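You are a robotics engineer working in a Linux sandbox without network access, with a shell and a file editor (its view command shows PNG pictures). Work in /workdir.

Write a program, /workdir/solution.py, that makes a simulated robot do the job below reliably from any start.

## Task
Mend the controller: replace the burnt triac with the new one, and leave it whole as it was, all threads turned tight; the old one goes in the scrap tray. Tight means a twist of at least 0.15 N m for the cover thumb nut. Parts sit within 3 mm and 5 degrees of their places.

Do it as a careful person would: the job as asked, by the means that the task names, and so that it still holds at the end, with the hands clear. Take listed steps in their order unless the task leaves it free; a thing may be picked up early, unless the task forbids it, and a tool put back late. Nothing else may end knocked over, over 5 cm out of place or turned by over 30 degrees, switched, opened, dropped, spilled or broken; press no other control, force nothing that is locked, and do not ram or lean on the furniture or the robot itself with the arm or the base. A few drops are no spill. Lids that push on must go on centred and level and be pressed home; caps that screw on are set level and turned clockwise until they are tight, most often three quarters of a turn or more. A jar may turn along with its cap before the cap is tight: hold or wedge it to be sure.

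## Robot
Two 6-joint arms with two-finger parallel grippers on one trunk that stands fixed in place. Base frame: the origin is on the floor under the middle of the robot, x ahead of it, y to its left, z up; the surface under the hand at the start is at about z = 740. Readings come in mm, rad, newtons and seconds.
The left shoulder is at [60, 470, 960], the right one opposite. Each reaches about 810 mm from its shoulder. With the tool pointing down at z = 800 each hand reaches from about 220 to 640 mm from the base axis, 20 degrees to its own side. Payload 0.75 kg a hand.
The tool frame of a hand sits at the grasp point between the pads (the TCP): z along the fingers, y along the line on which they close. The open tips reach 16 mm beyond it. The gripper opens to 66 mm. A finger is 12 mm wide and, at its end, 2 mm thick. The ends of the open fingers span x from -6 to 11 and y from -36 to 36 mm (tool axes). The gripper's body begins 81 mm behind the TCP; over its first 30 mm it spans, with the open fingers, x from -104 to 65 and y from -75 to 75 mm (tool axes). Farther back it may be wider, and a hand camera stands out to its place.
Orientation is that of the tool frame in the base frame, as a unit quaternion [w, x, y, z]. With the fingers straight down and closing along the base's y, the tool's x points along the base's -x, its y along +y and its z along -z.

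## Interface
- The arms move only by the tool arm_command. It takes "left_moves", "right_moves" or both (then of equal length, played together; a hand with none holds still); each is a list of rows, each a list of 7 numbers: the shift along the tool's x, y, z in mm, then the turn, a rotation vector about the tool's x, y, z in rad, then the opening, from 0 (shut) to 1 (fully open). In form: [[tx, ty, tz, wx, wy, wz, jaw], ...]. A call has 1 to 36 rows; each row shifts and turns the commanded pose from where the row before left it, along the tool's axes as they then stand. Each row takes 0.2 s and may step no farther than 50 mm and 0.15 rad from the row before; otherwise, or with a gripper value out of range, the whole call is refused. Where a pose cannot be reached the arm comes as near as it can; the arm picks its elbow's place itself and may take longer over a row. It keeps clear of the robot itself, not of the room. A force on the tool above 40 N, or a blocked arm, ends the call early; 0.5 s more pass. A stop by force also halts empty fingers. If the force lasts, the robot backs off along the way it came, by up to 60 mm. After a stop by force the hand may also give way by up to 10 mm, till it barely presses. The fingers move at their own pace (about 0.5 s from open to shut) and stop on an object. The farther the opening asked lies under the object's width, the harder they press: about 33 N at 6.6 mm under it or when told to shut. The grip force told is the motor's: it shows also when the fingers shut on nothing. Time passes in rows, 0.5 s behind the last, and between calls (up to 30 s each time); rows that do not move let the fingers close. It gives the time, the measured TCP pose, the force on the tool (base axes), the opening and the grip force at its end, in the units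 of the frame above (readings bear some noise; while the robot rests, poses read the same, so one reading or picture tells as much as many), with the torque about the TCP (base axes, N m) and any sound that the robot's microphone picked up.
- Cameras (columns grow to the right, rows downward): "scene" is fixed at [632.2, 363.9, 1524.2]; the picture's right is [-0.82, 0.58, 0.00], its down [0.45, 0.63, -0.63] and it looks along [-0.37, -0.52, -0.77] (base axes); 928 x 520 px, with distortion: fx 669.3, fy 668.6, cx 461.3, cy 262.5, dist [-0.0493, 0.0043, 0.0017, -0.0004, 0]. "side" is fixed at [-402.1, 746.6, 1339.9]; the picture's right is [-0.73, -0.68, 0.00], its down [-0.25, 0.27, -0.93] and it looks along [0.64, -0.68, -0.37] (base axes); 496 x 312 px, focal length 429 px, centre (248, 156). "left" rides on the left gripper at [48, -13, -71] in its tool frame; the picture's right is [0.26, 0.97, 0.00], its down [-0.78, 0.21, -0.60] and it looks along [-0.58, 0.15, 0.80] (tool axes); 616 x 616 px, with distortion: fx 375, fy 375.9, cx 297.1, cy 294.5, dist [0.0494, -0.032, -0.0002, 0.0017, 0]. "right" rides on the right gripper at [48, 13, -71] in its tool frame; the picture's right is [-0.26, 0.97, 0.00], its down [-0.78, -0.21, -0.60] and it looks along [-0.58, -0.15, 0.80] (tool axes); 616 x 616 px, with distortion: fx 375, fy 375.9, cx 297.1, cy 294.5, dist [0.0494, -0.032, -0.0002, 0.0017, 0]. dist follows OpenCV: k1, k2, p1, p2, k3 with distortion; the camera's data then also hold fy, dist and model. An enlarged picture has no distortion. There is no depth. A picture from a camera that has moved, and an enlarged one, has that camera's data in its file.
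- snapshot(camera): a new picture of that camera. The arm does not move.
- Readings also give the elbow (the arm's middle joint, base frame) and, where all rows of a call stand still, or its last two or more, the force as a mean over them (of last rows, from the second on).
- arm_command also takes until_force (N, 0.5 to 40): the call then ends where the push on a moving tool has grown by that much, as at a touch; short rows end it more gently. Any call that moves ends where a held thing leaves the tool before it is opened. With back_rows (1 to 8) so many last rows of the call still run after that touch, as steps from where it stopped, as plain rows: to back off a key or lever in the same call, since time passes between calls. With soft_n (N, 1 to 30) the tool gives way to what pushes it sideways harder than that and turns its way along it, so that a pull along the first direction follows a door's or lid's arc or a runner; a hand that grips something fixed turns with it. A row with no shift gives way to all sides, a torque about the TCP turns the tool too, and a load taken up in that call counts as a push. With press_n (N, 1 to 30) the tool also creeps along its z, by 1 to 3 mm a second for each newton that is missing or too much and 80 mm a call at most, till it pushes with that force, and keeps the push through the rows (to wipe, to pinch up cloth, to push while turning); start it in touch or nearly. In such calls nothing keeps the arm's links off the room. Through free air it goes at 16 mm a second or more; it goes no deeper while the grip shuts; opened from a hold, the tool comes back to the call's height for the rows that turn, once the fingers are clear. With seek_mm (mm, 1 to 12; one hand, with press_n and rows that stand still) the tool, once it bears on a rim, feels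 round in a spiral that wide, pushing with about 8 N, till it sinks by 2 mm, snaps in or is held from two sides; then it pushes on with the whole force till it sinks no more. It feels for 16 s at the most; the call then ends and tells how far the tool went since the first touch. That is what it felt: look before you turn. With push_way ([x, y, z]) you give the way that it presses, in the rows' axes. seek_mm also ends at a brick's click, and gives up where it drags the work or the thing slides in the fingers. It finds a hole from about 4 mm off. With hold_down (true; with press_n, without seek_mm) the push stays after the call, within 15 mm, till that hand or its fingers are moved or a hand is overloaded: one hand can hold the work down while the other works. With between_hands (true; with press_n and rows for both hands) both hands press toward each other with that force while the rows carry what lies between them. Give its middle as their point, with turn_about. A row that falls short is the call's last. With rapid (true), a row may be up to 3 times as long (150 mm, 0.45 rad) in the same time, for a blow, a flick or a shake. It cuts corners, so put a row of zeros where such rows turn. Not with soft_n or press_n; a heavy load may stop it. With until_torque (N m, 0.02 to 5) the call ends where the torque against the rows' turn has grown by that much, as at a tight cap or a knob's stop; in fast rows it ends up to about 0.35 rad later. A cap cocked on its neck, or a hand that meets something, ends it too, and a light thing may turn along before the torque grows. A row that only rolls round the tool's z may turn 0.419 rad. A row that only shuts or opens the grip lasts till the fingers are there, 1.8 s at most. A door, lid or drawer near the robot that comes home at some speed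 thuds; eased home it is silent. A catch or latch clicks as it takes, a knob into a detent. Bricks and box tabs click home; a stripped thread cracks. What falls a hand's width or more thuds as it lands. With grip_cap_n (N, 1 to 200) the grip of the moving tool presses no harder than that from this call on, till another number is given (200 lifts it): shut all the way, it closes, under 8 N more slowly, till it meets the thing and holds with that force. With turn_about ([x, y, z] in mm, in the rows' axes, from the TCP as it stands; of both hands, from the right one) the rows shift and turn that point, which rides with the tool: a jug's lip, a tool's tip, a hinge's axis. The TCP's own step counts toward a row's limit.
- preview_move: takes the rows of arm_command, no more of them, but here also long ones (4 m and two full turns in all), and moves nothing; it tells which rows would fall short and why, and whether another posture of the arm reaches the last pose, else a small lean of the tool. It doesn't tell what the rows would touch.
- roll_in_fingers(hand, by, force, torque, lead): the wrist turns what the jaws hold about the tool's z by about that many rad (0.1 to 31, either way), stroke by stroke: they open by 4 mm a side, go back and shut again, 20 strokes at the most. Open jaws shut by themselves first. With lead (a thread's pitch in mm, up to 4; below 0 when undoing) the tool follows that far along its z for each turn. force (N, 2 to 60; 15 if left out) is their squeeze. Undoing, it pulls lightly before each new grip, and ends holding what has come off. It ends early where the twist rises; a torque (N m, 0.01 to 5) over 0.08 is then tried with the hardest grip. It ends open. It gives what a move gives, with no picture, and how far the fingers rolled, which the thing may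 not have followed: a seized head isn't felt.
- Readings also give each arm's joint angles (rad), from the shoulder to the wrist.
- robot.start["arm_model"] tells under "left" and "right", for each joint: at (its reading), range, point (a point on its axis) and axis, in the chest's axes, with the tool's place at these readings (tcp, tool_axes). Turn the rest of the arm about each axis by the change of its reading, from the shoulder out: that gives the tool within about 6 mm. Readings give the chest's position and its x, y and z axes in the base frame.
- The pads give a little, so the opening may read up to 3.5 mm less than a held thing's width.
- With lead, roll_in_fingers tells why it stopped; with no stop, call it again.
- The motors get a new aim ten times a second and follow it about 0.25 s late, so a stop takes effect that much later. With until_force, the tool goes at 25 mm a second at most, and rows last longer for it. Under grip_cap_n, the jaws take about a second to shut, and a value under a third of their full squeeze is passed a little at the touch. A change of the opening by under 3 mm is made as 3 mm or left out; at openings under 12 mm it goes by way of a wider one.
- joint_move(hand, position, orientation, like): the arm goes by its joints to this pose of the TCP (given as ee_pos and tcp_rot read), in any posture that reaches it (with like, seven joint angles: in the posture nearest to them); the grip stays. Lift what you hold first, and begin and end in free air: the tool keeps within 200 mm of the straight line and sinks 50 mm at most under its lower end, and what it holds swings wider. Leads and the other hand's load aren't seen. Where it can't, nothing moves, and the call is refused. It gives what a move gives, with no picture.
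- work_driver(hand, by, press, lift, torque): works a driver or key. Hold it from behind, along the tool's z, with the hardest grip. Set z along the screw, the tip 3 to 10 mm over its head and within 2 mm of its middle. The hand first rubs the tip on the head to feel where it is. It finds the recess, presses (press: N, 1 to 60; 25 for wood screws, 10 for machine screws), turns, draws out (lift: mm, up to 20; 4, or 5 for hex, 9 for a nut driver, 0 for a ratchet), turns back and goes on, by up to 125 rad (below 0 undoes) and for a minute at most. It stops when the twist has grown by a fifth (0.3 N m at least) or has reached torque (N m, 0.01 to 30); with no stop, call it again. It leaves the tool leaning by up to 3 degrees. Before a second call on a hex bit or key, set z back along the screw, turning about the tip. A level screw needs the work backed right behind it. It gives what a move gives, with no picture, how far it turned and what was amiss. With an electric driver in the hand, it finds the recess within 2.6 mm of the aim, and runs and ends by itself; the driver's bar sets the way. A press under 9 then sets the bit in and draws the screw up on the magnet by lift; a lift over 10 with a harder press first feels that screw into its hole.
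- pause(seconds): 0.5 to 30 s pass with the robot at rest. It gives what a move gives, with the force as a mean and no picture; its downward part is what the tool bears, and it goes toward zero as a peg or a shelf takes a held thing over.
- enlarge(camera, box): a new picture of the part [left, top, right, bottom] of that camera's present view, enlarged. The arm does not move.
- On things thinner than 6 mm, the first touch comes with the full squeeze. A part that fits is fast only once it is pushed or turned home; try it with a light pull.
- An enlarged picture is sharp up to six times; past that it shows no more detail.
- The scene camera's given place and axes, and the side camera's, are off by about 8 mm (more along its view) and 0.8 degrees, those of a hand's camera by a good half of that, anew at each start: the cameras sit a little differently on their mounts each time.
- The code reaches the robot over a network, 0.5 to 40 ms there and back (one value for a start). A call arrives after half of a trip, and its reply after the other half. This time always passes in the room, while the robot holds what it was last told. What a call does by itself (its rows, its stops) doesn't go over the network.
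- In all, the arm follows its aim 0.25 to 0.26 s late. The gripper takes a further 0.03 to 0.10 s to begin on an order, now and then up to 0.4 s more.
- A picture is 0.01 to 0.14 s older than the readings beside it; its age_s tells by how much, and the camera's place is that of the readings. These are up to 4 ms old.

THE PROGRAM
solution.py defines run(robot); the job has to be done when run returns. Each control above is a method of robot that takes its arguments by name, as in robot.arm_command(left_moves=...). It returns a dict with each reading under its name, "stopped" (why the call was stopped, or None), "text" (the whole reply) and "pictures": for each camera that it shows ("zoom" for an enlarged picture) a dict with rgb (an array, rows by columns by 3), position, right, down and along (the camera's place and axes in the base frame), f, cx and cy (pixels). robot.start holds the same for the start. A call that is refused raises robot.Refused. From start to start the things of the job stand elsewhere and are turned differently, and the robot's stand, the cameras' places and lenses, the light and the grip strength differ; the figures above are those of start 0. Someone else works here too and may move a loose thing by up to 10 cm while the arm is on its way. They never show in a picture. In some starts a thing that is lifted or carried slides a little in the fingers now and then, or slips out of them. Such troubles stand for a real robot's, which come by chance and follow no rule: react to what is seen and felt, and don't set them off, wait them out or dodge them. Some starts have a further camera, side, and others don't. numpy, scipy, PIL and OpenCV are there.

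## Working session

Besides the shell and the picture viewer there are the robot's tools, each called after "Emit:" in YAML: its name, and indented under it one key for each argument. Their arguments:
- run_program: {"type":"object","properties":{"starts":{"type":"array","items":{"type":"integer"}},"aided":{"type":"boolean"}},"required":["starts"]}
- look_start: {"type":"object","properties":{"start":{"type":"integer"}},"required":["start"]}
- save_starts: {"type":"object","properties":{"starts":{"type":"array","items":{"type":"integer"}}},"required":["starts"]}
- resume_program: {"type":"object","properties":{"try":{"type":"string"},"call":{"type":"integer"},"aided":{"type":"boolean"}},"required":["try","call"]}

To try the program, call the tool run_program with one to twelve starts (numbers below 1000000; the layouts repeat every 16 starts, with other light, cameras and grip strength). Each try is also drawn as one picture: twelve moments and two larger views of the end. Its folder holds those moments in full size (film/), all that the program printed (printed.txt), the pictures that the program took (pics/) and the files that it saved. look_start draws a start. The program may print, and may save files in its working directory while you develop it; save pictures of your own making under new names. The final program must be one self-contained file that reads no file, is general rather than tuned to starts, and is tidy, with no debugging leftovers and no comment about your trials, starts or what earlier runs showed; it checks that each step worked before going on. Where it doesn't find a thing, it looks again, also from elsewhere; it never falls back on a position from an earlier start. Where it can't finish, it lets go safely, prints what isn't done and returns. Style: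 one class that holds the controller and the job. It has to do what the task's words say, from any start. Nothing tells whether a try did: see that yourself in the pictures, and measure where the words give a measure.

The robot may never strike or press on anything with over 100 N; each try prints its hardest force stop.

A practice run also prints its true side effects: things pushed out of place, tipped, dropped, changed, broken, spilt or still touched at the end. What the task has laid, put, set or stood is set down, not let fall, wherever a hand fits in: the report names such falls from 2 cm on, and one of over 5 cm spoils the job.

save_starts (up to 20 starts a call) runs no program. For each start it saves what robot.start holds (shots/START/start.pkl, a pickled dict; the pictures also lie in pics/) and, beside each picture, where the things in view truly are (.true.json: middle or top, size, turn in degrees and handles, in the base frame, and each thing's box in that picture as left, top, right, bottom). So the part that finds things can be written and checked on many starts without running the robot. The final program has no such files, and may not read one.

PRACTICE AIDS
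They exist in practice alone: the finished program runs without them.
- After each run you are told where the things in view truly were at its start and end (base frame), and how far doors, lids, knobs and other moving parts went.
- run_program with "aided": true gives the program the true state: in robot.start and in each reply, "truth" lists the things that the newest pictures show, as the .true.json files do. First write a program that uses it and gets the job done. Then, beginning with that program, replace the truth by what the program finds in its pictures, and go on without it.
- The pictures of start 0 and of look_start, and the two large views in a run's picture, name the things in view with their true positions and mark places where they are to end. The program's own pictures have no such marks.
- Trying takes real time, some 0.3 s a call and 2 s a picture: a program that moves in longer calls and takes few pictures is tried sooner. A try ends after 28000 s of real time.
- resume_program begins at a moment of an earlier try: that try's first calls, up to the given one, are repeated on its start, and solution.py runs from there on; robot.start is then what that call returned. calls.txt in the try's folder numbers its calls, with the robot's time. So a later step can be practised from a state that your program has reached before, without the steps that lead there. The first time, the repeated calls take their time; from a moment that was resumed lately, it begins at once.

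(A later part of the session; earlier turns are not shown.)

```bash
cd /workdir; cat src/shapes.py src/arm.py
```

```text
# ---------------------------------------------------------------- the things, in mm
# Frames are upright. The controller's: origin on the mat under its middle, x from its
# labelled front to its back, y along it and away from the knob's end.

COVER_TOP = 44.2
COVER_HALF = (29.0, 78.0)
COVER_THICK = 9.5
COVER_MIDDLE = COVER_TOP - COVER_THICK / 2
SIGN, SIGN_HALF = np.array([4.0, 21.95, COVER_TOP]), np.array([8.8, 13.5])     # the yellow triangle on the cover
STUDS = (-66.0, 66.0)
STUD_TOP = 51.8
SHAFT, SHAFT_TOP = -26.0, 60.0
RIM_TOP = 35.5
SOCKET, SOCKET_TOP, SEAT = 30.0, 14.0, 9.5
KNOB_MIDDLE = 55.4
STROKE = 5.7                                   # rad that the wrist can roll
NUT_PITCH, NUT_TRAVEL = 1.0, 37.0               # mm a turn; rad from the thread's start to the seat
TIGHT, TARGET_TWIST = 0.15, 0.27               # N m
MAT_HALF, MAT_MIDDLE = (104.8, 274.5), (-44.8, 0.0, 0.0)
BOARD_THICK = 11.0                             # the mat's height over the table
STRIPS = ((62.0, -114.8), (62.0, -214.6))      # middles, in the mat's frame
STRIP_TOP = 12.0
COVER_REST = (60.0, -170.0, STRIP_TOP + COVER_THICK / 2)
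TRIAC_HALF = np.array([8.0, 15.0, 11.5])       # across its plates, along it, and up to its lettered top
TRAY_HALF, TRAY_FLOOR = np.array([50.0, 40.0, 9.0]), 4.0
TIP = 16.0                                     # fingertips, along the tool's z
TIPS = np.array([3.6, 0.0, TIP])               # the point between them
FULL_OPENING = 66.0


def finger_corners(side, opening):
    """Front and back of the tip's inner edge, the tip's outer front corner, and two edge directions."""
    def placed(p):
        return np.array(p) * [1, side, 1] + [0, side * opening / 2, 0]
    return (placed([8.57, -0.18, TIP]), placed([-1.3, -0.18, TIP]), placed([8.57, 1.76, TIP]),
            np.array([0.2, 0.434 * side, -1]), np.array([-0.353, 0.097 * side, -1]))


def finger_outline(side, opening):
    front, back, outer, front_way, back_way = finger_corners(side, opening)
    return np.vstack([line(front, back, back + 9 * back_way, DARK, 0.6, 0.8),
                      line(outer, outer + 26 * front_way, back, DARK, 1, 0.8),
                      line(back, back + 26 * back_way, front, DARK, 1, 0.8)])


def finger_hull(side, opening):
    front, back, outer, front_way, back_way = finger_corners(side, opening)
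    return np.array([front, back, outer, outer + 72 * front_way, back + 72 * back_way,
                     front + 72 * np.array([0.2, 0.097 * side, -1])])


def mat_outline(eye):
    parts = [polygon(rectangle(*MAT_HALF, 0), GREEN, 5)]
    parts += [polygon(rectangle(29.8, 4.9, STRIP_TOP) + [x, y, 0], BRIGHT, 3, 1.5) for x, y in STRIPS]
    return np.vstack(parts)


def cover_outline(eye):
    """The cover, in the controller's frame."""
    top = rectangle(*COVER_HALF, COVER_TOP)
    sign = [[-1.9, 8.4, COVER_TOP], [-1.9, 35.5, COVER_TOP], [15.7, 21.95, COVER_TOP]]
    parts = [polygon(top, BRIGHT, 1.8), polygon(sign, YELLOW, 1.0)]
    for a, b in zip(top, np.roll(top, -1, 0)):
        out = unit(np.cross(b - a, UP))
        if unit(eye - (a + b) / 2) @ out > 0.25:
            parts.append(line(a - COVER_THICK * UP, b - COVER_THICK * UP, a, ANY, 3))
    return np.vstack(parts)


def nut_outline(eye):
    top = circle(6.5 * UP, 11.3, YELLOW, 56)
    top[top[:, :2] @ eye[:2] > 0, 9:] = ANY
    return np.vstack([top, circle(6.5 * UP, 4.02, DARK, 28)])


def knob_outline(eye):
    """The far side of its shoulder, the near side of its foot, and the groove in its top."""
    shoulder, foot = circle(8.05 * UP, 16.2, DARK, 56), circle(-9.5 * UP, 17.0, DARK, 56)
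    return np.vstack([shoulder[shoulder[:, :2] @ eye[:2] < 17 ** 2], foot[foot[:, :2] @ eye[:2] > 17 ** 2],
                      circle(9.45 * UP, 13.56, DARK, 24)])


def block_outline(eye, half, rounding, tone, step=1.2, trim=2.0):
    """Silhouette of a block with rounded edges, about its middle."""
    parts = []
    for k, along in enumerate(np.eye(3)):
        across = [(k + 1) % 3, (k + 2) % 3]
        for signs in ((1, 1), (1, -1), (-1, 1), (-1, -1)):
            if (eye[across] * signs > half[across]).sum() == 1 and half[k] > trim:
                p = np.zeros(3)
                p[across] = (half[across] - rounding) * signs
                out = unit(np.cross(along, eye - p))
                p += rounding * out * np.sign(out @ p)
                parts.append(line(p - along * half[k], p + along * half[k], 0 * p, tone, step, trim))
    return np.vstack(parts)


def triac_outline(eye):
    parts = [block_outline(eye, TRIAC_HALF, 1.0, BLUE)]
    if abs(eye[0]) - TRIAC_HALF[0] > 0.25 * np.linalg.norm(eye):
        plate = rectangle(6.4, 9.95, 8.2 * np.sign(eye[0]))[:, ::-1] + 3.0 * UP
        parts.append(polygon(plate, YELLOW, 1.2))
    return np.vstack(parts)


def burnt_outline(eye):
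    return block_outline(eye, TRIAC_HALF, 1.0, ANY)


def tray_outline(eye):
    return block_outline(eye, TRAY_HALF, 2.0, RED, 3, 12)


def housing_outline(eye):
    """The open housing: the skyline of its rim, the pot, the studs' ends and the socket's ends."""
    parts = [circle([0, SHAFT, 24.0], 11.85, BRIGHT, 40), circle([0, SHAFT, SHAFT_TOP], 2.95, ANY, 12)]
    parts += [circle([0, y, STUD_TOP], 2.0, ANY, 10) for y in STUDS]
    rim = rectangle(27.55, 76.5, RIM_TOP - 1.5)
    for a, b in zip(rim, np.roll(rim, -1, 0)):
        up = unit(np.cross(b - a, eye - a))
        up *= 1.5 * np.sign(up[2])
        parts.append(line(a + up, b + up, a, BRIGHT, 2, 4))
    return np.vstack(parts)


def moved(shape, T):
    """The shape of a thing that stands at T, as a shape in the outer frame."""
    def outline(eye):
        rows = shape(apply(inverse(T), eye))
        return np.hstack([apply(T, rows[:, :3]), rows[:, 3:6] @ T[:3, :3].T, rows[:, 6:9] @ T[:3, :3].T, rows[:, 9:]])
    return outline


def closed_outline(eye):
    """The controller with its cover, nuts and knob."""
    parts = [cover_outline(eye), moved(knob_outline, pose([0, SHAFT, KNOB_MIDDLE]))(eye)[::2]]
    return np.vstack(parts + [moved(nut_outline, pose([0, y, COVER_TOP + 6.5]))(eye)[::3] for y in STUDS])


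def make_thing(name, shape, half, colour, seat=None, turns=0, rests=((0, 0, 0),)):
    """A part, with its frame at its middle. seat: its place in the controller. turns: how many
    different looks it has as it is turned round; 0 for a round thing. rests: the ways it can lie."""
    return SimpleNamespace(name=name, shape=shape, half=np.array(half, float), colour=colour, turns=turns,
                           rests=[rot(turn) for turn in rests],
                           seat=None if seat is None else pose(seat), fitted=seat is not None, pose=None,
                           missing=False, turned=0.0)


def corners(half):
    return np.array([[x, y, z] for x in (-1, 1) for y in (-1, 1) for z in (-1, 1)]) * half


def box_distance(points, T, half):
    """Least distance of points from a box; below zero inside it."""
    beyond = np.abs(apply(inverse(T), points)) - half
    return (np.linalg.norm(np.maximum(beyond, 0), axis=1) + np.minimum(beyond.max(1), 0)).min()


def box_points(half, step):
    """Points all over a box."""
    axes = [np.linspace(-h, h, int(2 * h / step) + 2) for h in half]
    points = np.stack(np.meshgrid(*axes), -1).reshape(-1, 3)
    return points[(np.abs(points) >= half).any(1)]


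HAND_BODY = np.vstack([box_points([84.5, 75, 15], 18) + [-19.5, 0, -96], box_points([12, 30, 15], 18) + [-108, 0, -135],
                       box_points([20, 35, 10], 18) + [50, 0, -80]])


def hand_points(opening):
    """Points on the fingers and the gripper's body, in the tool's frame."""
    parts = [HAND_BODY]
    for side in (-1, 1):
        front, back, outer, front_way, back_way = finger_corners(side, opening)
        along = np.r_[0:40:4, 40:90:8][:, None]
        parts += [outer + along * front_way, back + along * back_way, front + along * [0.2, 0.097 * side, -1]]
    return np.vstack(parts)


def resting(T):
    """The pose nearest to T in which one of the thing's axes is upright."""
    axis = T[:3, np.abs(T[2, :3]).argmax()]
    tip = np.cross(axis * np.sign(axis[2]), UP)
    return pose(T[:3, 3], rot(unit(tip) * np.arcsin(min(np.linalg.norm(tip), 1))) @ T[:3, :3])


def half_height(thing, T):
    return np.abs(T[2, :3]) @ thing.half


def width_in(thing, grasp):
    """Width of a thing between the fingers."""
    return 2 * (thing.half[np.abs(grasp[:3, 1]).argmax()] if thing.turns else thing.half[0])


def locate(view, shape, guess, spread, reach=24, turns=(0,), scales=(1,), middle=(0, 0, 0)):
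    """Pose of a thing near a guessed one (base frame), how well it fits, and how much of it is in sight.

    spread: how far the guess may be off, along and about the thing's own axes (mm, rad).
    """
    T = inverse(view.pose) @ guess
    spread = np.array(spread, float)
    per_mm = view.f[0] / np.linalg.norm(apply(T, middle))
    reaches = np.round(np.maximum([6, 4, 3, 2, 2], per_mm * np.array([1.3, 0.9, 0.6, 0.5, 0.5])))
    starts = []
    for turn in turns:
        for scale in scales:
            S = T @ pose(middle) @ flat(0 * UP, turn) @ pose(-np.array(middle))
            S[:3, 3] += (scale - 1) * apply(S, middle)
            starts += [(score, shift, S) for score, shift in best_shifts(view, shape(inverse(S)[:3, 3]), S, reach)]
    starts.sort(key=lambda s: -s[0])
    best = None
    for score, shift, S in starts[:3]:
        if best and score < 0.75 * starts[0][0]:
            break
        centre = apply(S, middle)
        uv = project(view, centre)
        before, after = unit(rays(view, [uv, uv + shift]))
        S = pose((after - before) * np.linalg.norm(centre)) @ S
        offset = inverse(T) @ S
        x, (seen,) = fit_outlines([(view, shape, lambda x: T @ twist(x))],
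                                  np.r_[offset[:3, 3], rotvec(offset[:3, :3])], lambda x: x / spread, reaches)
        if best is None or seen[0] * seen[1] > best.fit * best.seen:
            best = SimpleNamespace(pose=guess @ twist(x), fit=seen[0], seen=seen[1])
    return best


def locate_thing(view, thing, guess, spread, reach=24, turns=(0,), scales=(1,), about=(0, 0, 0)):
    """Like locate, for a thing at rest; spread and turns go by the base's axes, about a point of the thing."""
    turned = pose(0 * UP, guess[:3, :3]) @ pose(-np.array(about, float))
    found = locate(view, moved(thing.shape, turned), pose(apply(guess, about)), spread, reach, turns, scales)
    found.pose = found.pose @ turned
    return found


def colours(view):
    """Green-over-red, green-over-blue and brightness (all logarithmic), balanced on the mat; and the mat."""
    a, b = view.log[..., 1] - view.log[..., 0], view.log[..., 1] - view.log[..., 2]
    light = view.log[..., 1]
    greenish = cv2.erode(((a > 0.11) & (b > 0.0) & (b < 0.5) & (light > 3.9)).astype(np.uint8), np.ones((5, 5))) > 0
    if greenish.sum() > 300:
        greenish &= a > np.percentile(a[greenish], 85) - 0.12
        a, b = a - np.median(a[greenish]) + 0.3, b - np.median(b[greenish]) + 0.22
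        light = light - np.median(light[greenish])
    else:
        light = light - 4.7
    return a, b, light, (a > 0.17) & (a < 0.5) & (b > 0.08) & (b < 0.38) & (light > -0.9)


def is_cream(a, b, light):
    return (a > -0.16) & (a < 0.1) & (b < 0.36) & (light > 0.2)


def is_black(a, b, light):
    return (a < 0.15) & (b < 0.35) & (b > -0.2) & (light < -0.15)


def is_burnt(a, b, light):
    return (a < 0.13) & (a > -0.42) & (b < 0.4) & (b > -0.2) & (light < 0.4)


def is_brass(a, b, light):
    return (a < -0.08) & (b > 0.66)


def is_blue(a, b, light):
    return (a > 0.2) & (b < -0.18)


def is_orange(a, b, light):
    return (a < -0.42) & (a + b < 0.08)


def blobs(mask, least=20, clean=3):
    """Pixels (u, v) of each connected patch of a mask, the largest first."""
    mask = cv2.morphologyEx(mask.astype(np.uint8), cv2.MORPH_OPEN, np.ones((clean, clean)))
    count, labels, stats, _ = cv2.connectedComponentsWithStats(mask)
    order = [k for k in np.argsort(-stats[:, 4]) if k and stats[k, 4] >= least]
    return [np.argwhere(labels == k)[:, ::-1].astype(float) for k in order[:12]]


def footprint(points):
    """Middle, short side, long side and the yaw of the short side, of the least box round points."""
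    (x, y), (w, h), angle = cv2.minAreaRect(points[:, :2].astype(np.float32))
    return np.array([x, y]), min(w, h), max(w, h), np.radians(angle) + (np.pi / 2 if w > h else 0)


# ---------------------------------------------------------------- arm model

DOWN = np.diag([-1.0, 1.0, -1.0])
WRIST_REACH = 599.0                             # shoulder to wrist, with the elbow still bent
SERVO_BAND = np.array([4.3, 12.5, 5.5, 2.2, 3.0, 6.5]) / 1000      # friction, as joint lag in rad
SERVO_SCATTER = np.array([1.0, 2.0, 2.0, 1.0, 1.2, 2.5]) / 1000
SERVO_STIFFNESS = np.array([150.0, 260.0, 260.0, 46.0, 95.0, 15.0])  # N m per rad


def make_arm(side, start):
    model = start['arm_model'][side]
    chest = square_up(pose(start['chest position'], np.array(start['chest axes']).T))
    used = [k for k, (low, high) in enumerate(model['range']) if high > low]
    arm = SimpleNamespace(
        side=side, used=used, zero=np.array(model['at'])[used], limits=np.array(model['range'])[used],
        points=apply(chest, np.array(model['point'])[used]),
        axes=unit(np.array(model['axis'])[used] @ chest[:3, :3].T),
        tool=square_up(chest @ pose(model['tcp'], np.array(model['tool_axes']).T)),
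        errors=np.zeros(12), jaw=1.0, synced=False, held=None, hold=None, width=None,
        servo=np.c_[np.zeros(6), SERVO_BAND],
        doubt=np.array([np.diag([0.005, 0.3 * band]) ** 2 for band in SERVO_BAND]))
    arm.spin = np.sign(arm.axes[5] @ arm.tool[:3, 2])
    take_readings(arm, start)
    arm.aim = arm.read.copy()
    arm.lens = make_view(start['pictures'][side])
    arm.told_mount = inverse(arm.read) @ arm.lens.told
    arm.mount = arm.told_mount
    return arm


def take_readings(arm, reply):
    arm.q = np.array(reply[arm.side + '_joint angles'])[arm.used]
    arm.read = pose(reply[arm.side + '_ee_pos'], chain(arm, arm.q)[0][:3, :3])
    arm.opening = reply[arm.side + '_grip_width']
    arm.force = np.array(reply[arm.side + '_contact_force'])
    arm.moment = np.array(reply[arm.side + '_moment'])


def chain(arm, q):
    """Tool pose, joint axes and points on them, at these joint angles."""
    R, t = np.eye(3), np.zeros(3)
    axes, points = np.empty((6, 3)), np.empty((6, 3))
    for k in range(6):
        axes[k], points[k] = R @ arm.axes[k], R @ arm.points[k] + t
        turn = rot(arm.axes[k] * (q[k] - arm.zero[k]))
        t = t + R @ (arm.points[k] - turn @ arm.points[k])
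        R = R @ turn
    return pose(t, R) @ arm.tool, axes, points


def jacobian(arm, q):
    T, axes, points = chain(arm, q)
    return np.vstack([np.cross(axes, T[:3, 3] - points).T, axes.T])


def true_pose(arm, q, errors=None):
    """Where the tool is at these readings, given the joints' offsets and the shoulder's misplacement."""
    errors = arm.errors if errors is None else errors
    return pose(arm.points[1]) @ twist(errors[6:]) @ pose(-arm.points[1]) @ chain(arm, q + errors[:6])[0]


def corrected(arm, read):
    """The true pose that goes with a read pose near the present one."""
    return true_pose(arm, arm.q) @ inverse(chain(arm, arm.q)[0]) @ read


def pose_gap(A, B):
    """Shift and turn (base axes) from pose A to pose B."""
    return np.r_[B[:3, 3] - A[:3, 3], rotvec(B[:3, :3] @ A[:3, :3].T)]


def solve(arm, T, q):
    """Readings at which the tool is truly at T, or as near as the arm gets."""
    q = np.array(q, float)
    weight = np.array([1, 1, 1, 100, 100, 100.0])
    low, high = arm.limits[:, 0] + 0.03, arm.limits[:, 1] - 0.03
    low[2] = 0.36
    for _ in range(40):
        J = jacobian(arm, q + arm.errors[:6]) * weight[:, None]
        gap = pose_gap(true_pose(arm, q), T) * weight
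        step = np.linalg.solve(J.T @ J + 2 * np.eye(6), J.T @ gap)
        stuck = ((q <= low) & (step < 0)) | ((q >= high) & (step > 0))
        if stuck.any():
            J[:, stuck] = 0
            step = np.linalg.solve(J.T @ J + 2 * np.eye(6), J.T @ gap)
        q = np.clip(q + step * min(1, 0.25 / max(np.abs(step).max(), 1e-9)), low, high)
        if np.abs(step).max() < 1e-4:
            break
    return q


def posture(arm, T):
    """Rough readings for a pose, with the elbow up and the wrist not flipped."""
    T = within_reach(arm, T)
    wrist = apply(T @ inverse(arm.tool), arm.points[4])
    q = np.array([arm.zero[0], 0.5, 1.3, 0, 1.2, 0])
    for _ in range(12):
        _, axes, points = chain(arm, q)
        J = np.cross(axes[:3], points[4] - points[:3]).T
        q[:3] += np.clip(np.linalg.solve(J.T @ J + 500 * np.eye(3), J.T @ (wrist - points[4])), -0.4, 0.4)
    tool, axes, points = chain(arm, q)
    forearm = axes[3] * np.sign(axes[3] @ (points[4] - points[2]))
    bend, wanted = np.cross(forearm, tool[:3, 2]), np.cross(forearm, T[:3, 2])
    q[3] = np.arctan2(np.cross(bend, wanted) @ axes[3], bend @ wanted)
    q[4] = np.arccos(np.clip(forearm @ T[:3, 2], -1, 1))
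    q[5] = arm.spin * yaw_of(inverse(chain(arm, q)[0]) @ T)
    return q


def sag(arm, q):
    """How far the joints come to rest beyond their aim, under the arm's own weight."""
    T, _, points = chain(arm, q)
    shoulder, elbow = points[1], points[2]
    hand = 0.75 * points[4] + 0.25 * T[:3, 3]
    out = unit((points[4] - shoulder) * [1, 1, 0])
    weight = np.array([0, 0.036 * (hand - shoulder) @ out + 0.018 * (elbow - shoulder) @ out,
                       0.044 * (hand - elbow) @ out, 0, -2, 0]) / 1000
    return weight + arm.servo[:, 0]


def learn_servo(arm, lag, ways):
    """Update each joint's resting offset and friction from its lag after a move through free air."""
    for k in np.flatnonzero(np.abs(ways) > 0.99):
        h = np.array([1.0, -ways[k]])
        doubt = arm.doubt[k] + np.diag([0.0008, 0.0002]) ** 2
        gain = doubt @ h / (h @ doubt @ h + 0.003 ** 2)
        arm.servo[k] += gain * np.clip(lag[k], -0.015, 0.015)
        arm.servo[k, 1] = np.clip(arm.servo[k, 1], 0.3 * SERVO_BAND[k], 2.5 * SERVO_BAND[k])
        arm.doubt[k] = doubt - np.outer(gain, h @ doubt)


def best_change(arm, gap, weight, unweight, point):
    """Joint changes that close a small gap, leaving out the joints whose scatter would do more harm than good."""
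    T, axes, points = chain(arm, arm.q)
    J = np.vstack([np.cross(axes, apply(T, point) - points).T, axes.T]) * weight[:, None]
    gap = gap / unweight * weight
    options = []
    for bits in range(64):
        used = (bits >> np.arange(6)) % 2 > 0
        change = np.zeros(6)
        change[used] = np.linalg.solve(J[:, used].T @ J[:, used] + 100 * np.eye(used.sum()), J[:, used].T @ gap)
        options.append((np.sum((gap - J @ change) ** 2) + np.sum((J * SERVO_SCATTER * used) ** 2), change))
    return min(options, key=lambda option: option[0])[1]


def within_reach(arm, T, pivot=None, spare=0.0):
    """The pose T, leaned outward about a point as far as it takes for the arm to reach it."""
    pivot = T[:3, 3] if pivot is None else pivot
    shoulder = arm.points[1] + arm.errors[6:9]
    wrist = apply(inverse(arm.tool), arm.points[4])
    axis = unit(np.cross((T[:3, 3] - shoulder) * [1, 1, 0], UP))
    for lean in np.arange(0, 1.0, 0.005):
        leaned = pose(pivot, rot(axis * lean)) @ pose(-pivot) @ T
        if np.linalg.norm(apply(leaned, wrist) - shoulder) <= WRIST_REACH - spare:
            break
    return leaned


def path(arm, start, goal, step=35.0, turn=0.125):
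    """Poses along a straight line, with the wrist rolling the way that its range allows."""
    roll = arm.spin * (posture(arm, goal)[5] - posture(arm, start)[5])
    gap = pose_gap(start, goal @ flat(0 * UP, -roll))
    count = int(max(np.linalg.norm(gap[:3]) / step, np.linalg.norm(gap[3:] + roll * start[:3, 2]) / turn)) + 1
    return [pose(start[:3, 3] + gap[:3] * share, rot(gap[3:] * share) @ start[:3, :3] @ rot(UP * roll * share))
            for share in np.arange(1, count + 1) / count]


def spare_reach(arm, T):
    """How much farther the wrist could go from the shoulder."""
    wrist = apply(T @ inverse(arm.tool), arm.points[4])
    return WRIST_REACH - np.linalg.norm(wrist - arm.points[1] - arm.errors[6:9])


def tips_at(p, yaw=0.0, lean=0.0, x=3.6):
    """Tool pose with the fingertips at p, turned by yaw, and leaned about the line on which they close:
    above 0 with the camera uppermost. x is the tips' place along the tool's x."""
    return tool_at(p, yaw) @ pose(0 * UP, rot([0, lean, 0])) @ pose([-x, 0, -TIP])


def tool_at(p, yaw=0.0, lean=(0, 0, 0)):
    """Tool pose with the fingers down, turned by yaw, then leaned by a rotation vector."""
    return pose(p, rot(lean) @ rot(UP * yaw) @ DOWN)


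# The tool's pose in the frame of the part that it holds.
KNOB_PULL = tips_at(-3.4 * UP, -np.pi / 2, 0.4, 3)
KNOB_GRASP = tips_at(-2.5 * UP)
NUT_GRASP = tips_at(-2.5 * UP, np.pi / 2, 0, 1)
COVER_GRASP = tips_at(-2.4 * UP, np.pi / 2)
TRIAC_GRASP = tips_at(2 * UP, np.pi / 2, 0.6)


ROUND_TURNS = (0, -0.4, 0.4, -0.8, 0.8, -1.2, 1.2, -1.6, 1.6)      # how a grasp on a round thing may be turned
```

```bash
cd /workdir; cat src/job.py
```

```text
class Mender:
    """Replaces the controller's triac."""

    def __init__(self, robot):
        self.robot = robot
        self.left, self.right = (make_arm(side, robot.start) for side in ('left', 'right'))
        self.reply = robot.start
        self.level = 751.0          # height of the mat, until it is measured
        self.box = None             # the controller's pose
        self.home = None            # where it stood
        self.mat = None
        self.lost = False           # whether the controller has to be looked for
        self.heard = ''
        self.make_things()

    def make_things(self):
        self.cover = make_thing('cover', moved(cover_outline, pose(-COVER_MIDDLE * UP)), [*COVER_HALF, COVER_THICK / 2],
                                is_brass, COVER_MIDDLE * UP, 1)
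        self.knob = make_thing('knob', knob_outline, [17, 17, 9.5], is_black, [0, SHAFT, KNOB_MIDDLE])
        self.nuts = [make_thing(name, nut_outline, [12, 12, 6.5], is_brass, [0, y, COVER_TOP + 6.5])
                     for name, y in zip(('right nut', 'left nut'), STUDS)]
        socket = [0, SOCKET, SEAT + TRIAC_HALF[2]]
        rests = [(0, -np.pi / 2, 0), (0, 0, 0), (np.pi / 2, 0, 0), (0, np.pi, 0)]
        self.old = make_thing('burnt triac', burnt_outline, TRIAC_HALF, is_burnt, socket, 2, rests[:3])
        self.new = make_thing('new triac', triac_outline, TRIAC_HALF, is_blue, socket, 2, rests)
        self.new.fitted = False
        self.tray = make_thing('tray', tray_outline, TRAY_HALF, is_orange, None, 2)
        self.things = [self.cover, self.knob, *self.nuts, self.old, self.new, self.tray]

    # ------------------------------------------------------------ moving

    def call(self, name, **arguments):
        reply = getattr(self.robot, name)(**arguments)
        if 'left_ee_pos' in reply:
            self.reply = reply
            self.heard += ''.join(line for line in reply['text'].splitlines() if line.startswith('heard'))
            take_readings(self.left, reply)
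            take_readings(self.right, reply)
        return reply

    def tool(self, arm):
        return corrected(arm, arm.read)

    def play(self, arm, aims, jaws=None, **options):
        """Send the arm's aim through these poses. Gives why it was stopped, or None."""
        rows, poses = [], []
        last = arm.aim
        for aim, jaw in zip(aims, jaws or [arm.jaw] * len(aims)):
            step = inverse(last) @ aim
            turn = rotvec(step[:3, :3])
            rolling = np.abs(np.r_[step[:3, 3], turn[:2]]).max() < 1e-7
            count = int(max(np.linalg.norm(step[:3, 3]) / 49.5, np.linalg.norm(turn) / (0.41 if rolling else 0.148))) + 1
            for k in range(1, count + 1):
                between = last @ pose(step[:3, 3] * k / count, rot(turn * k / count))
                shift = inverse(poses[-1] if poses else arm.aim) @ between
                rows.append([round(float(v), 6) for v in (*shift[:3, 3], *(turn / count), jaw)])
                poses.append(between)
            last = aim
        for k in range(0, len(rows), 36):
            reply = self.call('arm_command', **{arm.side + '_moves': rows[k:k + 36]}, **options)
            arm.aim, arm.jaw = square_up(poses[k:k + 36][-1]), rows[k:k + 36][-1][6]
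            if reply['stopped']:
                self.lose_aim(arm)
            if arm.held and (arm.opening < arm.width - 5 or 'left the tool' in (reply['stopped'] or '')):
                self.lose_hold(arm)
            if reply['stopped']:
                return reply['stopped']
        return None

    def lose_hold(self, arm):
        thing, arm.held = arm.held, None
        thing.pose, thing.missing = self.tool(arm) @ arm.hold, True
        raise RuntimeError('the %s has slipped out of the fingers' % thing.name)

    def lose_aim(self, arm):
        """The robot has changed the arm's aim by itself: estimate it from the readings."""
        arm.aim, arm.synced = chain(arm, arm.q - sag(arm, arm.q))[0], False

    def sync(self, arm):
        """Set the arm's aim to a known pose close to where the arm is. Only in free air."""
        if not arm.synced:
            aim = chain(arm, arm.q - sag(arm, arm.q))[0]
            x, y, z, w = Rotation.from_matrix(aim[:3, :3]).as_quat()
            self.call('joint_move', hand=arm.side, position=[float(v) for v in aim[:3, 3]],
                      orientation=[float(v) for v in (w, x, y, z)])
            arm.aim, arm.synced = aim, True

    def aim_for(self, arm, q, ways, push=None):
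        """The aim that holds the joints at q, moving these ways against friction and pushing with a force (N)."""
        q_aim = q - sag(arm, q) + arm.servo[:, 1] * ways
        if push is not None:
            q_aim = q_aim + jacobian(arm, q)[:3].T @ push / 1000 / SERVO_STIFFNESS
        return chain(arm, q_aim)[0]

    def move(self, arm, *goals, step=35.0, turn=0.125, opening=None, free=True):
        """Take the tool along straight lines through true poses, with sag and friction allowed for."""
        if opening is not None:
            arm.jaw = float(np.clip(opening / FULL_OPENING, 0, 1))
        q, ways, aims = arm.q, np.zeros(6), []
        for start, goal in zip((self.tool(arm),) + goals, goals):
            for T in path(arm, start, goal, step, turn):
                before, q = q, solve(arm, within_reach(arm, T, spare=-2), q)
                ways = np.clip(ways + (q - before) / 0.002, -1, 1)
                aims.append(self.aim_for(arm, q, ways))
        stopped = self.play(arm, aims)
        if stopped:
            raise RuntimeError('the %s hand was stopped: %s' % (arm.side, stopped))
        if free:
            learn_servo(arm, arm.q - q, ways)

    def settle(self, arm, goal, point=(0, 0, 0), within=0.5, tries=5, height=0.6):
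        """Bring a point of the tool precisely to where it is at the goal, by the joints that do it best."""
        goal = within_reach(arm, goal, apply(goal, point), -3)
        weight = np.array([1, 1, height, 45, 45, 45])
        if np.linalg.norm(pose_gap(self.tool(arm), goal) * weight) > 5:
            self.move(arm, goal, step=12)
        for attempt in range(tries + 1):
            gap = pose_gap(self.tool(arm) @ pose(point), goal @ pose(point)) * weight
            if np.linalg.norm(gap) > 15:
                raise RuntimeError('the %s hand does not get to where it is sent' % arm.side)
            if attempt == tries or (np.hypot(*gap[:2]) < within and np.linalg.norm(gap[2:]) < 2.5 * within):
                break
            change = best_change(arm, gap, weight * [2, 2, 1, 1, 1, 1], weight, point)
            if not change.any():
                break
            q, ways = arm.q + change, np.sign(change)
            self.play(arm, [self.aim_for(arm, (arm.q + q) / 2, ways), self.aim_for(arm, q, ways)])
            learn_servo(arm, arm.q - q, ways)
        if np.hypot(*gap[:2]) > 1.5 * within: log('settled', attempt, gap / weight * [1, 1, 1, 1000, 1000, 1000])
        return np.hypot(*gap[:2])

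    def bear(self, arm, goal, push=(0, 0, 0), rows=3, **options):
        """Aim at a true pose close by, with a force (N, base axes) on top of what it takes to get there."""
        q = solve(arm, goal, arm.q)
        ways = np.clip((q - arm.q) / 0.001, -1, 1)
        return self.play(arm, [self.aim_for(arm, arm.q + (q - arm.q) * min(1, k / max(rows - 1, 1)), ways,
                                            np.array(push) * min(1, k / max(rows - 1, 1)))
                               for k in range(1, rows + 1)], **options)

    def relax(self, arm):
        """Aim at where the arm is, so that it presses on nothing."""
        self.play(arm, [self.aim_for(arm, arm.q, np.zeros(6))] * 2)

    def roll(self, arm, by, step=0.4, **options):
        """Turn the wrist alone, about the tool's z."""
        count = int(abs(by) / step) + 1
        return self.play(arm, [arm.aim @ flat(0 * UP, by * k / count) for k in range(1, count + 1)], **options)

    def grip(self, arm, opening):
        arm.jaw = float(np.clip(opening / FULL_OPENING, 0, 1))
        self.play(arm, [arm.aim])

    def rise(self, arm, height, step=12.0):
        self.move(arm, raised(self.tool(arm), height), step=step, free=False)

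    def feel_in(self, arm):
        """Press down lightly and feel round until the held part sinks into its place."""
        self.play(arm, [arm.aim] * 2, press_n=10, seek_mm=3, push_way=[float(v) for v in -self.tool(arm)[2, :3]])
        self.lose_aim(arm)

    # ------------------------------------------------------------ keeping clear

    def obstacles(self, but=()):
        """Boxes (pose, half sizes) round all that stands on the table."""
        if self.mat is None:
            return [(pose([500, 0, self.level]), [500, 600, 100])]
        boxes = [(self.box @ pose([x, y, top / 2]), [a, b, top / 2]) for x, y, a, b, top in self.controller_blocks()
                 if 'housing' not in but]
        boxes += [(self.mat @ pose([x, y, STRIP_TOP / 2]), [30, 5, STRIP_TOP / 2]) for x, y in STRIPS]
        boxes.append((self.mat @ pose([150, 0, -10], rot([0, 0.3, 0])) @ pose([50, 0, 140]), [50, 260, 140]))   # leaflet
        boxes.append((pose([0, 0, 700]), [150, 600, 145]))                                        # the robot's stand
        return boxes + [(thing.pose, thing.half) for thing in self.things
                        if thing.pose is not None and not thing.fitted and not thing.missing and thing.name not in but
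                        and thing is not self.left.held and thing is not self.right.held]

    def controller_blocks(self):
        """The controller as it now is, in upright blocks: middle, half sizes and height."""
        blocks = [(0, SHAFT, 17, 17, 65) if self.knob.fitted else (0, SHAFT, 3, 3, SHAFT_TOP)]
        blocks += [(0, y, 12, 12, 57.2) if nut.fitted else (0, y, 4, 4, STUD_TOP) for y, nut in zip(STUDS, self.nuts)]
        if self.cover.fitted:
            return blocks + [(0, 0, 29, 78, COVER_TOP), (0, 0, 8, 87, 26)]
        blocks += [(side * 27.5, 0, 1.5, 78, RIM_TOP) for side in (-1, 1)]
        blocks += [(0, side * 80, 29, 5, RIM_TOP) for side in (-1, 1)]
        socket = SEAT + 2 * TRIAC_HALF[2] if self.old.fitted or self.new.fitted else SOCKET_TOP
        return blocks + [(0, 0, 29, 78, SEAT), (0, SHAFT, 12, 12, 24), (0, SOCKET, 11, 17.5, socket)]

    def room(self, points, but=()):
        return min(box_distance(points, T, np.array(half)) for T, half in self.obstacles(but))

    def clearance(self, arm, poses, opening=None, but=()):
        """How near the hand and its load come to anything, at these poses of the tool."""
        points = hand_points(arm.opening if opening is None else opening)
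        if arm.held:
            points = np.vstack([points, apply(arm.hold, box_points(arm.held.half, 12))])
        return self.room(np.vstack([apply(T, points) for T in poses]), but)

    def travel(self, arm, goal, opening=None):
        """Go to a pose over all that is in the way, and no higher than that takes."""
        start = self.tool(arm)
        wide = max(arm.opening, opening or 0)
        enough = np.clip(self.clearance(arm, [start, goal], wide) - 1, 3, 14)
        low, high = sorted([start[2, 3], goal[2, 3]])
        for height in np.r_[low, np.arange(low + 15, high + 200, 15)]:
            stops = [raised(T, max(height - T[2, 3], 0)) for T in (start, goal)]
            poses = path(arm, *stops, 12, 0.15)
            lowest = min(apply(T, HAND_BODY)[:, 2].min() for T in poses)
            if self.clearance(arm, poses, wide) > (enough if height == low else 14) and lowest > self.level + 10:
                break
        if stops[0][2, 3] > start[2, 3] and not arm.synced:
            self.move(arm, stops[0], free=False)
        self.sync(arm)
        way = [T for T, end in zip(stops, (self.tool(arm), goal)) if T[2, 3] > end[2, 3] + 4]
        self.move(arm, *way, goal, opening=opening)

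    def withdraw(self, arm):
        self.travel(arm, tool_at([330, 230 if arm is self.left else -270, self.level + 220]))

    # ------------------------------------------------------------ looking

    def look(self, arm, around=None, width=None):
        """A picture from the hand, enlarged about a point of the base frame if one is given."""
        if around is None:
            view = arm.lens = make_view(self.call('snapshot', camera=arm.side)['pictures'][arm.side])
        else:
            point = apply(inverse(self.tool(arm) @ arm.mount), around)
            half = np.clip(0.5 * width / point[2] * arm.lens.f[0], 55, arm.lens.size.min() / 2)
            middle = np.clip(project(arm.lens, point), half, arm.lens.size - half)
            box = [int(v) for v in (*(middle - half), *(middle + half))]
            view = make_view(self.call('enlarge', camera=arm.side, box=box)['pictures']['zoom'])
        view.tool = corrected(arm, view.told @ inverse(arm.told_mount))
        view.pose = view.tool @ arm.mount
        view.opening = arm.opening
        self.hide_fingers(arm, view)
        view.clear = view.hidden
        if arm.held:
            view.hidden = view.hidden + hull_mask(view, apply(inverse(arm.mount) @ arm.hold, corners(arm.held.half + 2)))
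        return view

    def hide_fingers(self, arm, view):
        view.hidden = sum(hull_mask(view, apply(inverse(arm.mount), finger_hull(side, view.opening)), 5)
                          for side in (-1, 1))

    def calibrate_camera(self, arm):
        """Find how the camera sits on the hand, from the fingertips at two openings."""
        views = []
        for opening in (40, FULL_OPENING):
            self.grip(arm, opening)
            views.append(self.look(arm, apply(self.tool(arm), [4, 0, TIP]), 105))
            views[-1].hidden = 0 * views[-1].hidden
        fingers = [(view, finger_outline(side, view.opening)) for view in views for side in (-1, 1)]
        mount = arm.told_mount
        for reach in (90, 30):
            tips = [(view, rows[8, :3], project(view, apply(inverse(mount), rows[8, :3]))
                     + best_shifts(view, rows, inverse(mount), reach)[0][1]) for view, rows in fingers]
            shift = least_squares(lambda x: np.concatenate([
                project(view, apply(inverse(pose(x) @ mount), tip)) - uv for view, tip, uv in tips]),
                np.zeros(3), loss='soft_l1', f_scale=3).x
            mount = pose(shift) @ mount

        def seat(x):
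            return pose(arm.told_mount[:3, 3] + x[:3], rot(x[3:]) @ arm.told_mount[:3, :3])

        parts = [(view, lambda eye, rows=rows: rows, lambda x: inverse(seat(x))) for view, rows in fingers]
        x, seen = fit_outlines(parts, np.r_[mount[:3, 3] - arm.told_mount[:3, 3], 0, 0, 0],
                               lambda x: x / [2, 2, 2, 0.003, 0.003, 0.003], (12, 8, 5, 3, 2, 2))
        log('camera', arm.side, x[:3], x[3:] * 1000, np.array(seen)[:, 0])
        if min(fit for fit, _ in seen) < 0.5:
            return False
        arm.mount = seat(x)
        return True

    def controller_outline(self, eye):
        if not self.cover.fitted:
            return housing_outline(eye)
        return closed_outline(eye) if all(t.fitted for t in [self.knob, *self.nuts]) else cover_outline(eye)

    def spot_controller(self, view):
        """The controller's pose in a wide view, or None."""
        a, b, light, green = colours(view)
        patches = blobs(green & (view.hidden == 0), 400)
        if not patches:
            return None
        hull = np.zeros_like(view.hidden)
        cv2.fillConvexPoly(hull, cv2.convexHull(np.vstack(patches[:3]).astype(np.int32)), 1)
        hull = cv2.dilate(hull, np.ones((25, 25)))
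        best = None
        for patch in blobs((hull > 0) & is_cream(a, b, light), 200)[:4]:
            middle, short, long, yaw = footprint(on_level(view, patch, self.level + COVER_TOP))
            if not (35 < short < 110 and 100 < long < 210):
                continue
            for heading in (yaw, yaw + np.pi):
                found = locate(view, self.controller_outline, flat([*middle, self.level], heading),
                               [30, 30, 30, .04, .04, .1], 24, (-0.06, 0, 0.06), (0.94, 1, 1.06), COVER_TOP * UP)
                log('controller?', found.fit, found.seen, found.pose[:3, 3], yaw_of(found.pose))
                if found.seen > 0.7 and found.fit > 0.5 and (best is None or found.fit > best.fit):
                    best = found
        return best and best.pose

    def find_controller(self):
        """Look for the controller from one lookout after another. Gives the view that shows it."""
        arm = self.right
        for x, y in ((330, -90), (390, -60), (290, -10), (390, -170), (290, -200), (350, 30)):
            self.travel(arm, within_reach(arm, tool_at([x, y, self.level + 250]), spare=15))
            view = self.look(arm)
            found = self.spot_controller(view)
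            if found is not None:
                top = apply(found, COVER_TOP * UP)
                self.box, self.lost = flat([*top[:2], self.level], yaw_of(found)), False
                return view, found
        raise RuntimeError('the controller is not to be found')

    def see_workplace(self, view, rough):
        """Fit the closed controller and the mat together. Gives the controller's pose as this view has it."""
        found = locate(view, closed_outline, self.box, [12, 12, 12, .03, .03, .05], 50 if rough else 24,
                       (-0.05, 0, 0.05) if rough else (0,), (0.95, 1, 1.05) if rough else (1,), COVER_TOP * UP)
        if found.fit < 0.5 or found.seen < 0.5:
            return None
        T = inverse(view.pose) @ found.pose
        mat = inverse(self.box) @ self.mat
        parts = [(view, closed_outline, lambda x: T @ twist(x)),
                 (view, mat_outline, lambda x: T @ twist(x) @ mat @ flat([x[6], x[7], 0], x[8]))]
        x, seen = fit_outlines(parts, np.zeros(9), lambda x: x / [9, 9, 9, .05, .05, .05, .3, .3, .002],
                               (10, 6, 4, 3, 2, 2))
        log('workplace', np.ravel(seen), x[6:])
        if seen[1][0] > 0.6:
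            self.mat = self.mat @ flat([x[6], x[7], 0], x[8])
        return found.pose @ twist(x) if seen[0][0] > 0.5 else None

    def calibrate_arm(self, arm, stations, fix_box):
        """Look at the controller from several poses, and fit the arm's reading errors to what is seen."""
        sightings = []
        for k, (offset, distance, yaw, lean) in enumerate(stations):
            T = tool_at(apply(self.box, np.add(offset, COVER_TOP * UP)), yaw + yaw_of(self.box), lean)
            self.move(arm, within_reach(arm, T @ pose(-distance * UP), spare=15))
            view = self.look(arm)
            box = self.see_workplace(view, len(sightings) < 2)
            if box is None:
                continue
            read = view.told @ inverse(arm.told_mount)
            sightings.append((arm.q, inverse(chain(arm, arm.q)[0]) @ read, inverse(box) @ view.tool))
            start = self.box

            def box_at(x):
                return start if fix_box else flat(start[:3, 3] + x[12:15], yaw_of(start) + x[15])

            def residuals(x):
                gaps = [pose_gap(true_pose(arm, q, x[:12]) @ rest, box_at(x) @ tool) for q, rest, tool in sightings]
                spread = np.r_[.012, .015, .015, .035, .025, .025, 6, 6, 6, .008, .008, .004, 50, 50, 30, .1]
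                return np.r_[(np.array(gaps) / [.7, .7, .7, .005, .005, .006]).ravel(), x / spread]

            x, left = minimise(residuals, np.r_[arm.errors, np.zeros(4)], 3)
            arm.errors, box = x[:12], box_at(x)
            self.mat, self.box, self.level = box @ inverse(self.box) @ self.mat, box, box[2, 3]
        log('arm', arm.side, len(sightings), arm.errors * [*[1000] * 6, 1, 1, 1, 1000, 1000, 1000],
            'rms', left[:-16].reshape(-1, 6).std(0), 'box', self.box[:3, 3], yaw_of(self.box))
        if len(sightings) < 4:
            raise RuntimeError('the %s camera does not find the controller' % arm.side)

    def survey(self):
        """Calibrate both cameras, find the controller and the mat, and calibrate both arms."""
        right, left = self.right, self.left
        for arm, y in ((left, 200), (right, -90)):
            self.sync(arm)
            for x, yaw in ((330, 0), (380, 0.6), (300, -0.6)):
                self.move(arm, tool_at([x, y, self.level + 250], yaw))
                if self.calibrate_camera(arm):
                    break
            else:
                raise RuntimeError('the %s camera does not make out the fingertips' % arm.side)
        view, seen = self.find_controller()
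        mat = locate(view, mat_outline, seen @ pose(MAT_MIDDLE), [30, 30, 1, .005, .005, .1], 60)
        log('mat', mat.fit, mat.seen, pose_gap(seen @ pose(MAT_MIDDLE), mat.pose))
        if mat.fit < 0.5:
            raise RuntimeError('the mat is not round the controller')
        self.mat = self.box @ flat((inverse(seen) @ mat.pose)[:3, 3] * [1, 1, 0], yaw_of(inverse(seen) @ mat.pose))
        self.calibrate_arm(right, [((-20, -10, 0), 190, 0, (0, 0, 0)), ((-30, -60, 0), 130, -0.9, (0, 0, 0)),
                                   ((-10, 20, 0), 90, 0, (0.1, -0.1, 0)), ((-70, -40, 0), 120, 0.2, (0, -0.4, 0)),
                                   ((-40, 0, 0), 120, 1.2, (0.35, 0, 0)), ((0, -30, 0), 90, 1.5, (0, 0, 0)),
                                   ((-40, -70, 0), 130, 0.5, (-0.15, 0.1, 0))], False)
        self.withdraw(right)
        self.calibrate_arm(left, [((-30, 30, 0), 190, 0, (-0.2, -0.1, 0)), ((-70, 60, 0), 130, -0.6, (0, 0, 0)),
                                  ((-10, 40, 0), 110, 0.2, (-0.6, 0, 0)), ((-30, 30, 0), 110, -1.3, (-0.5, -0.2, 0)),
                                  ((-60, 30, 0), 120, -0.2, (-0.1, -0.4, 0))], True)
        self.home = self.box
```

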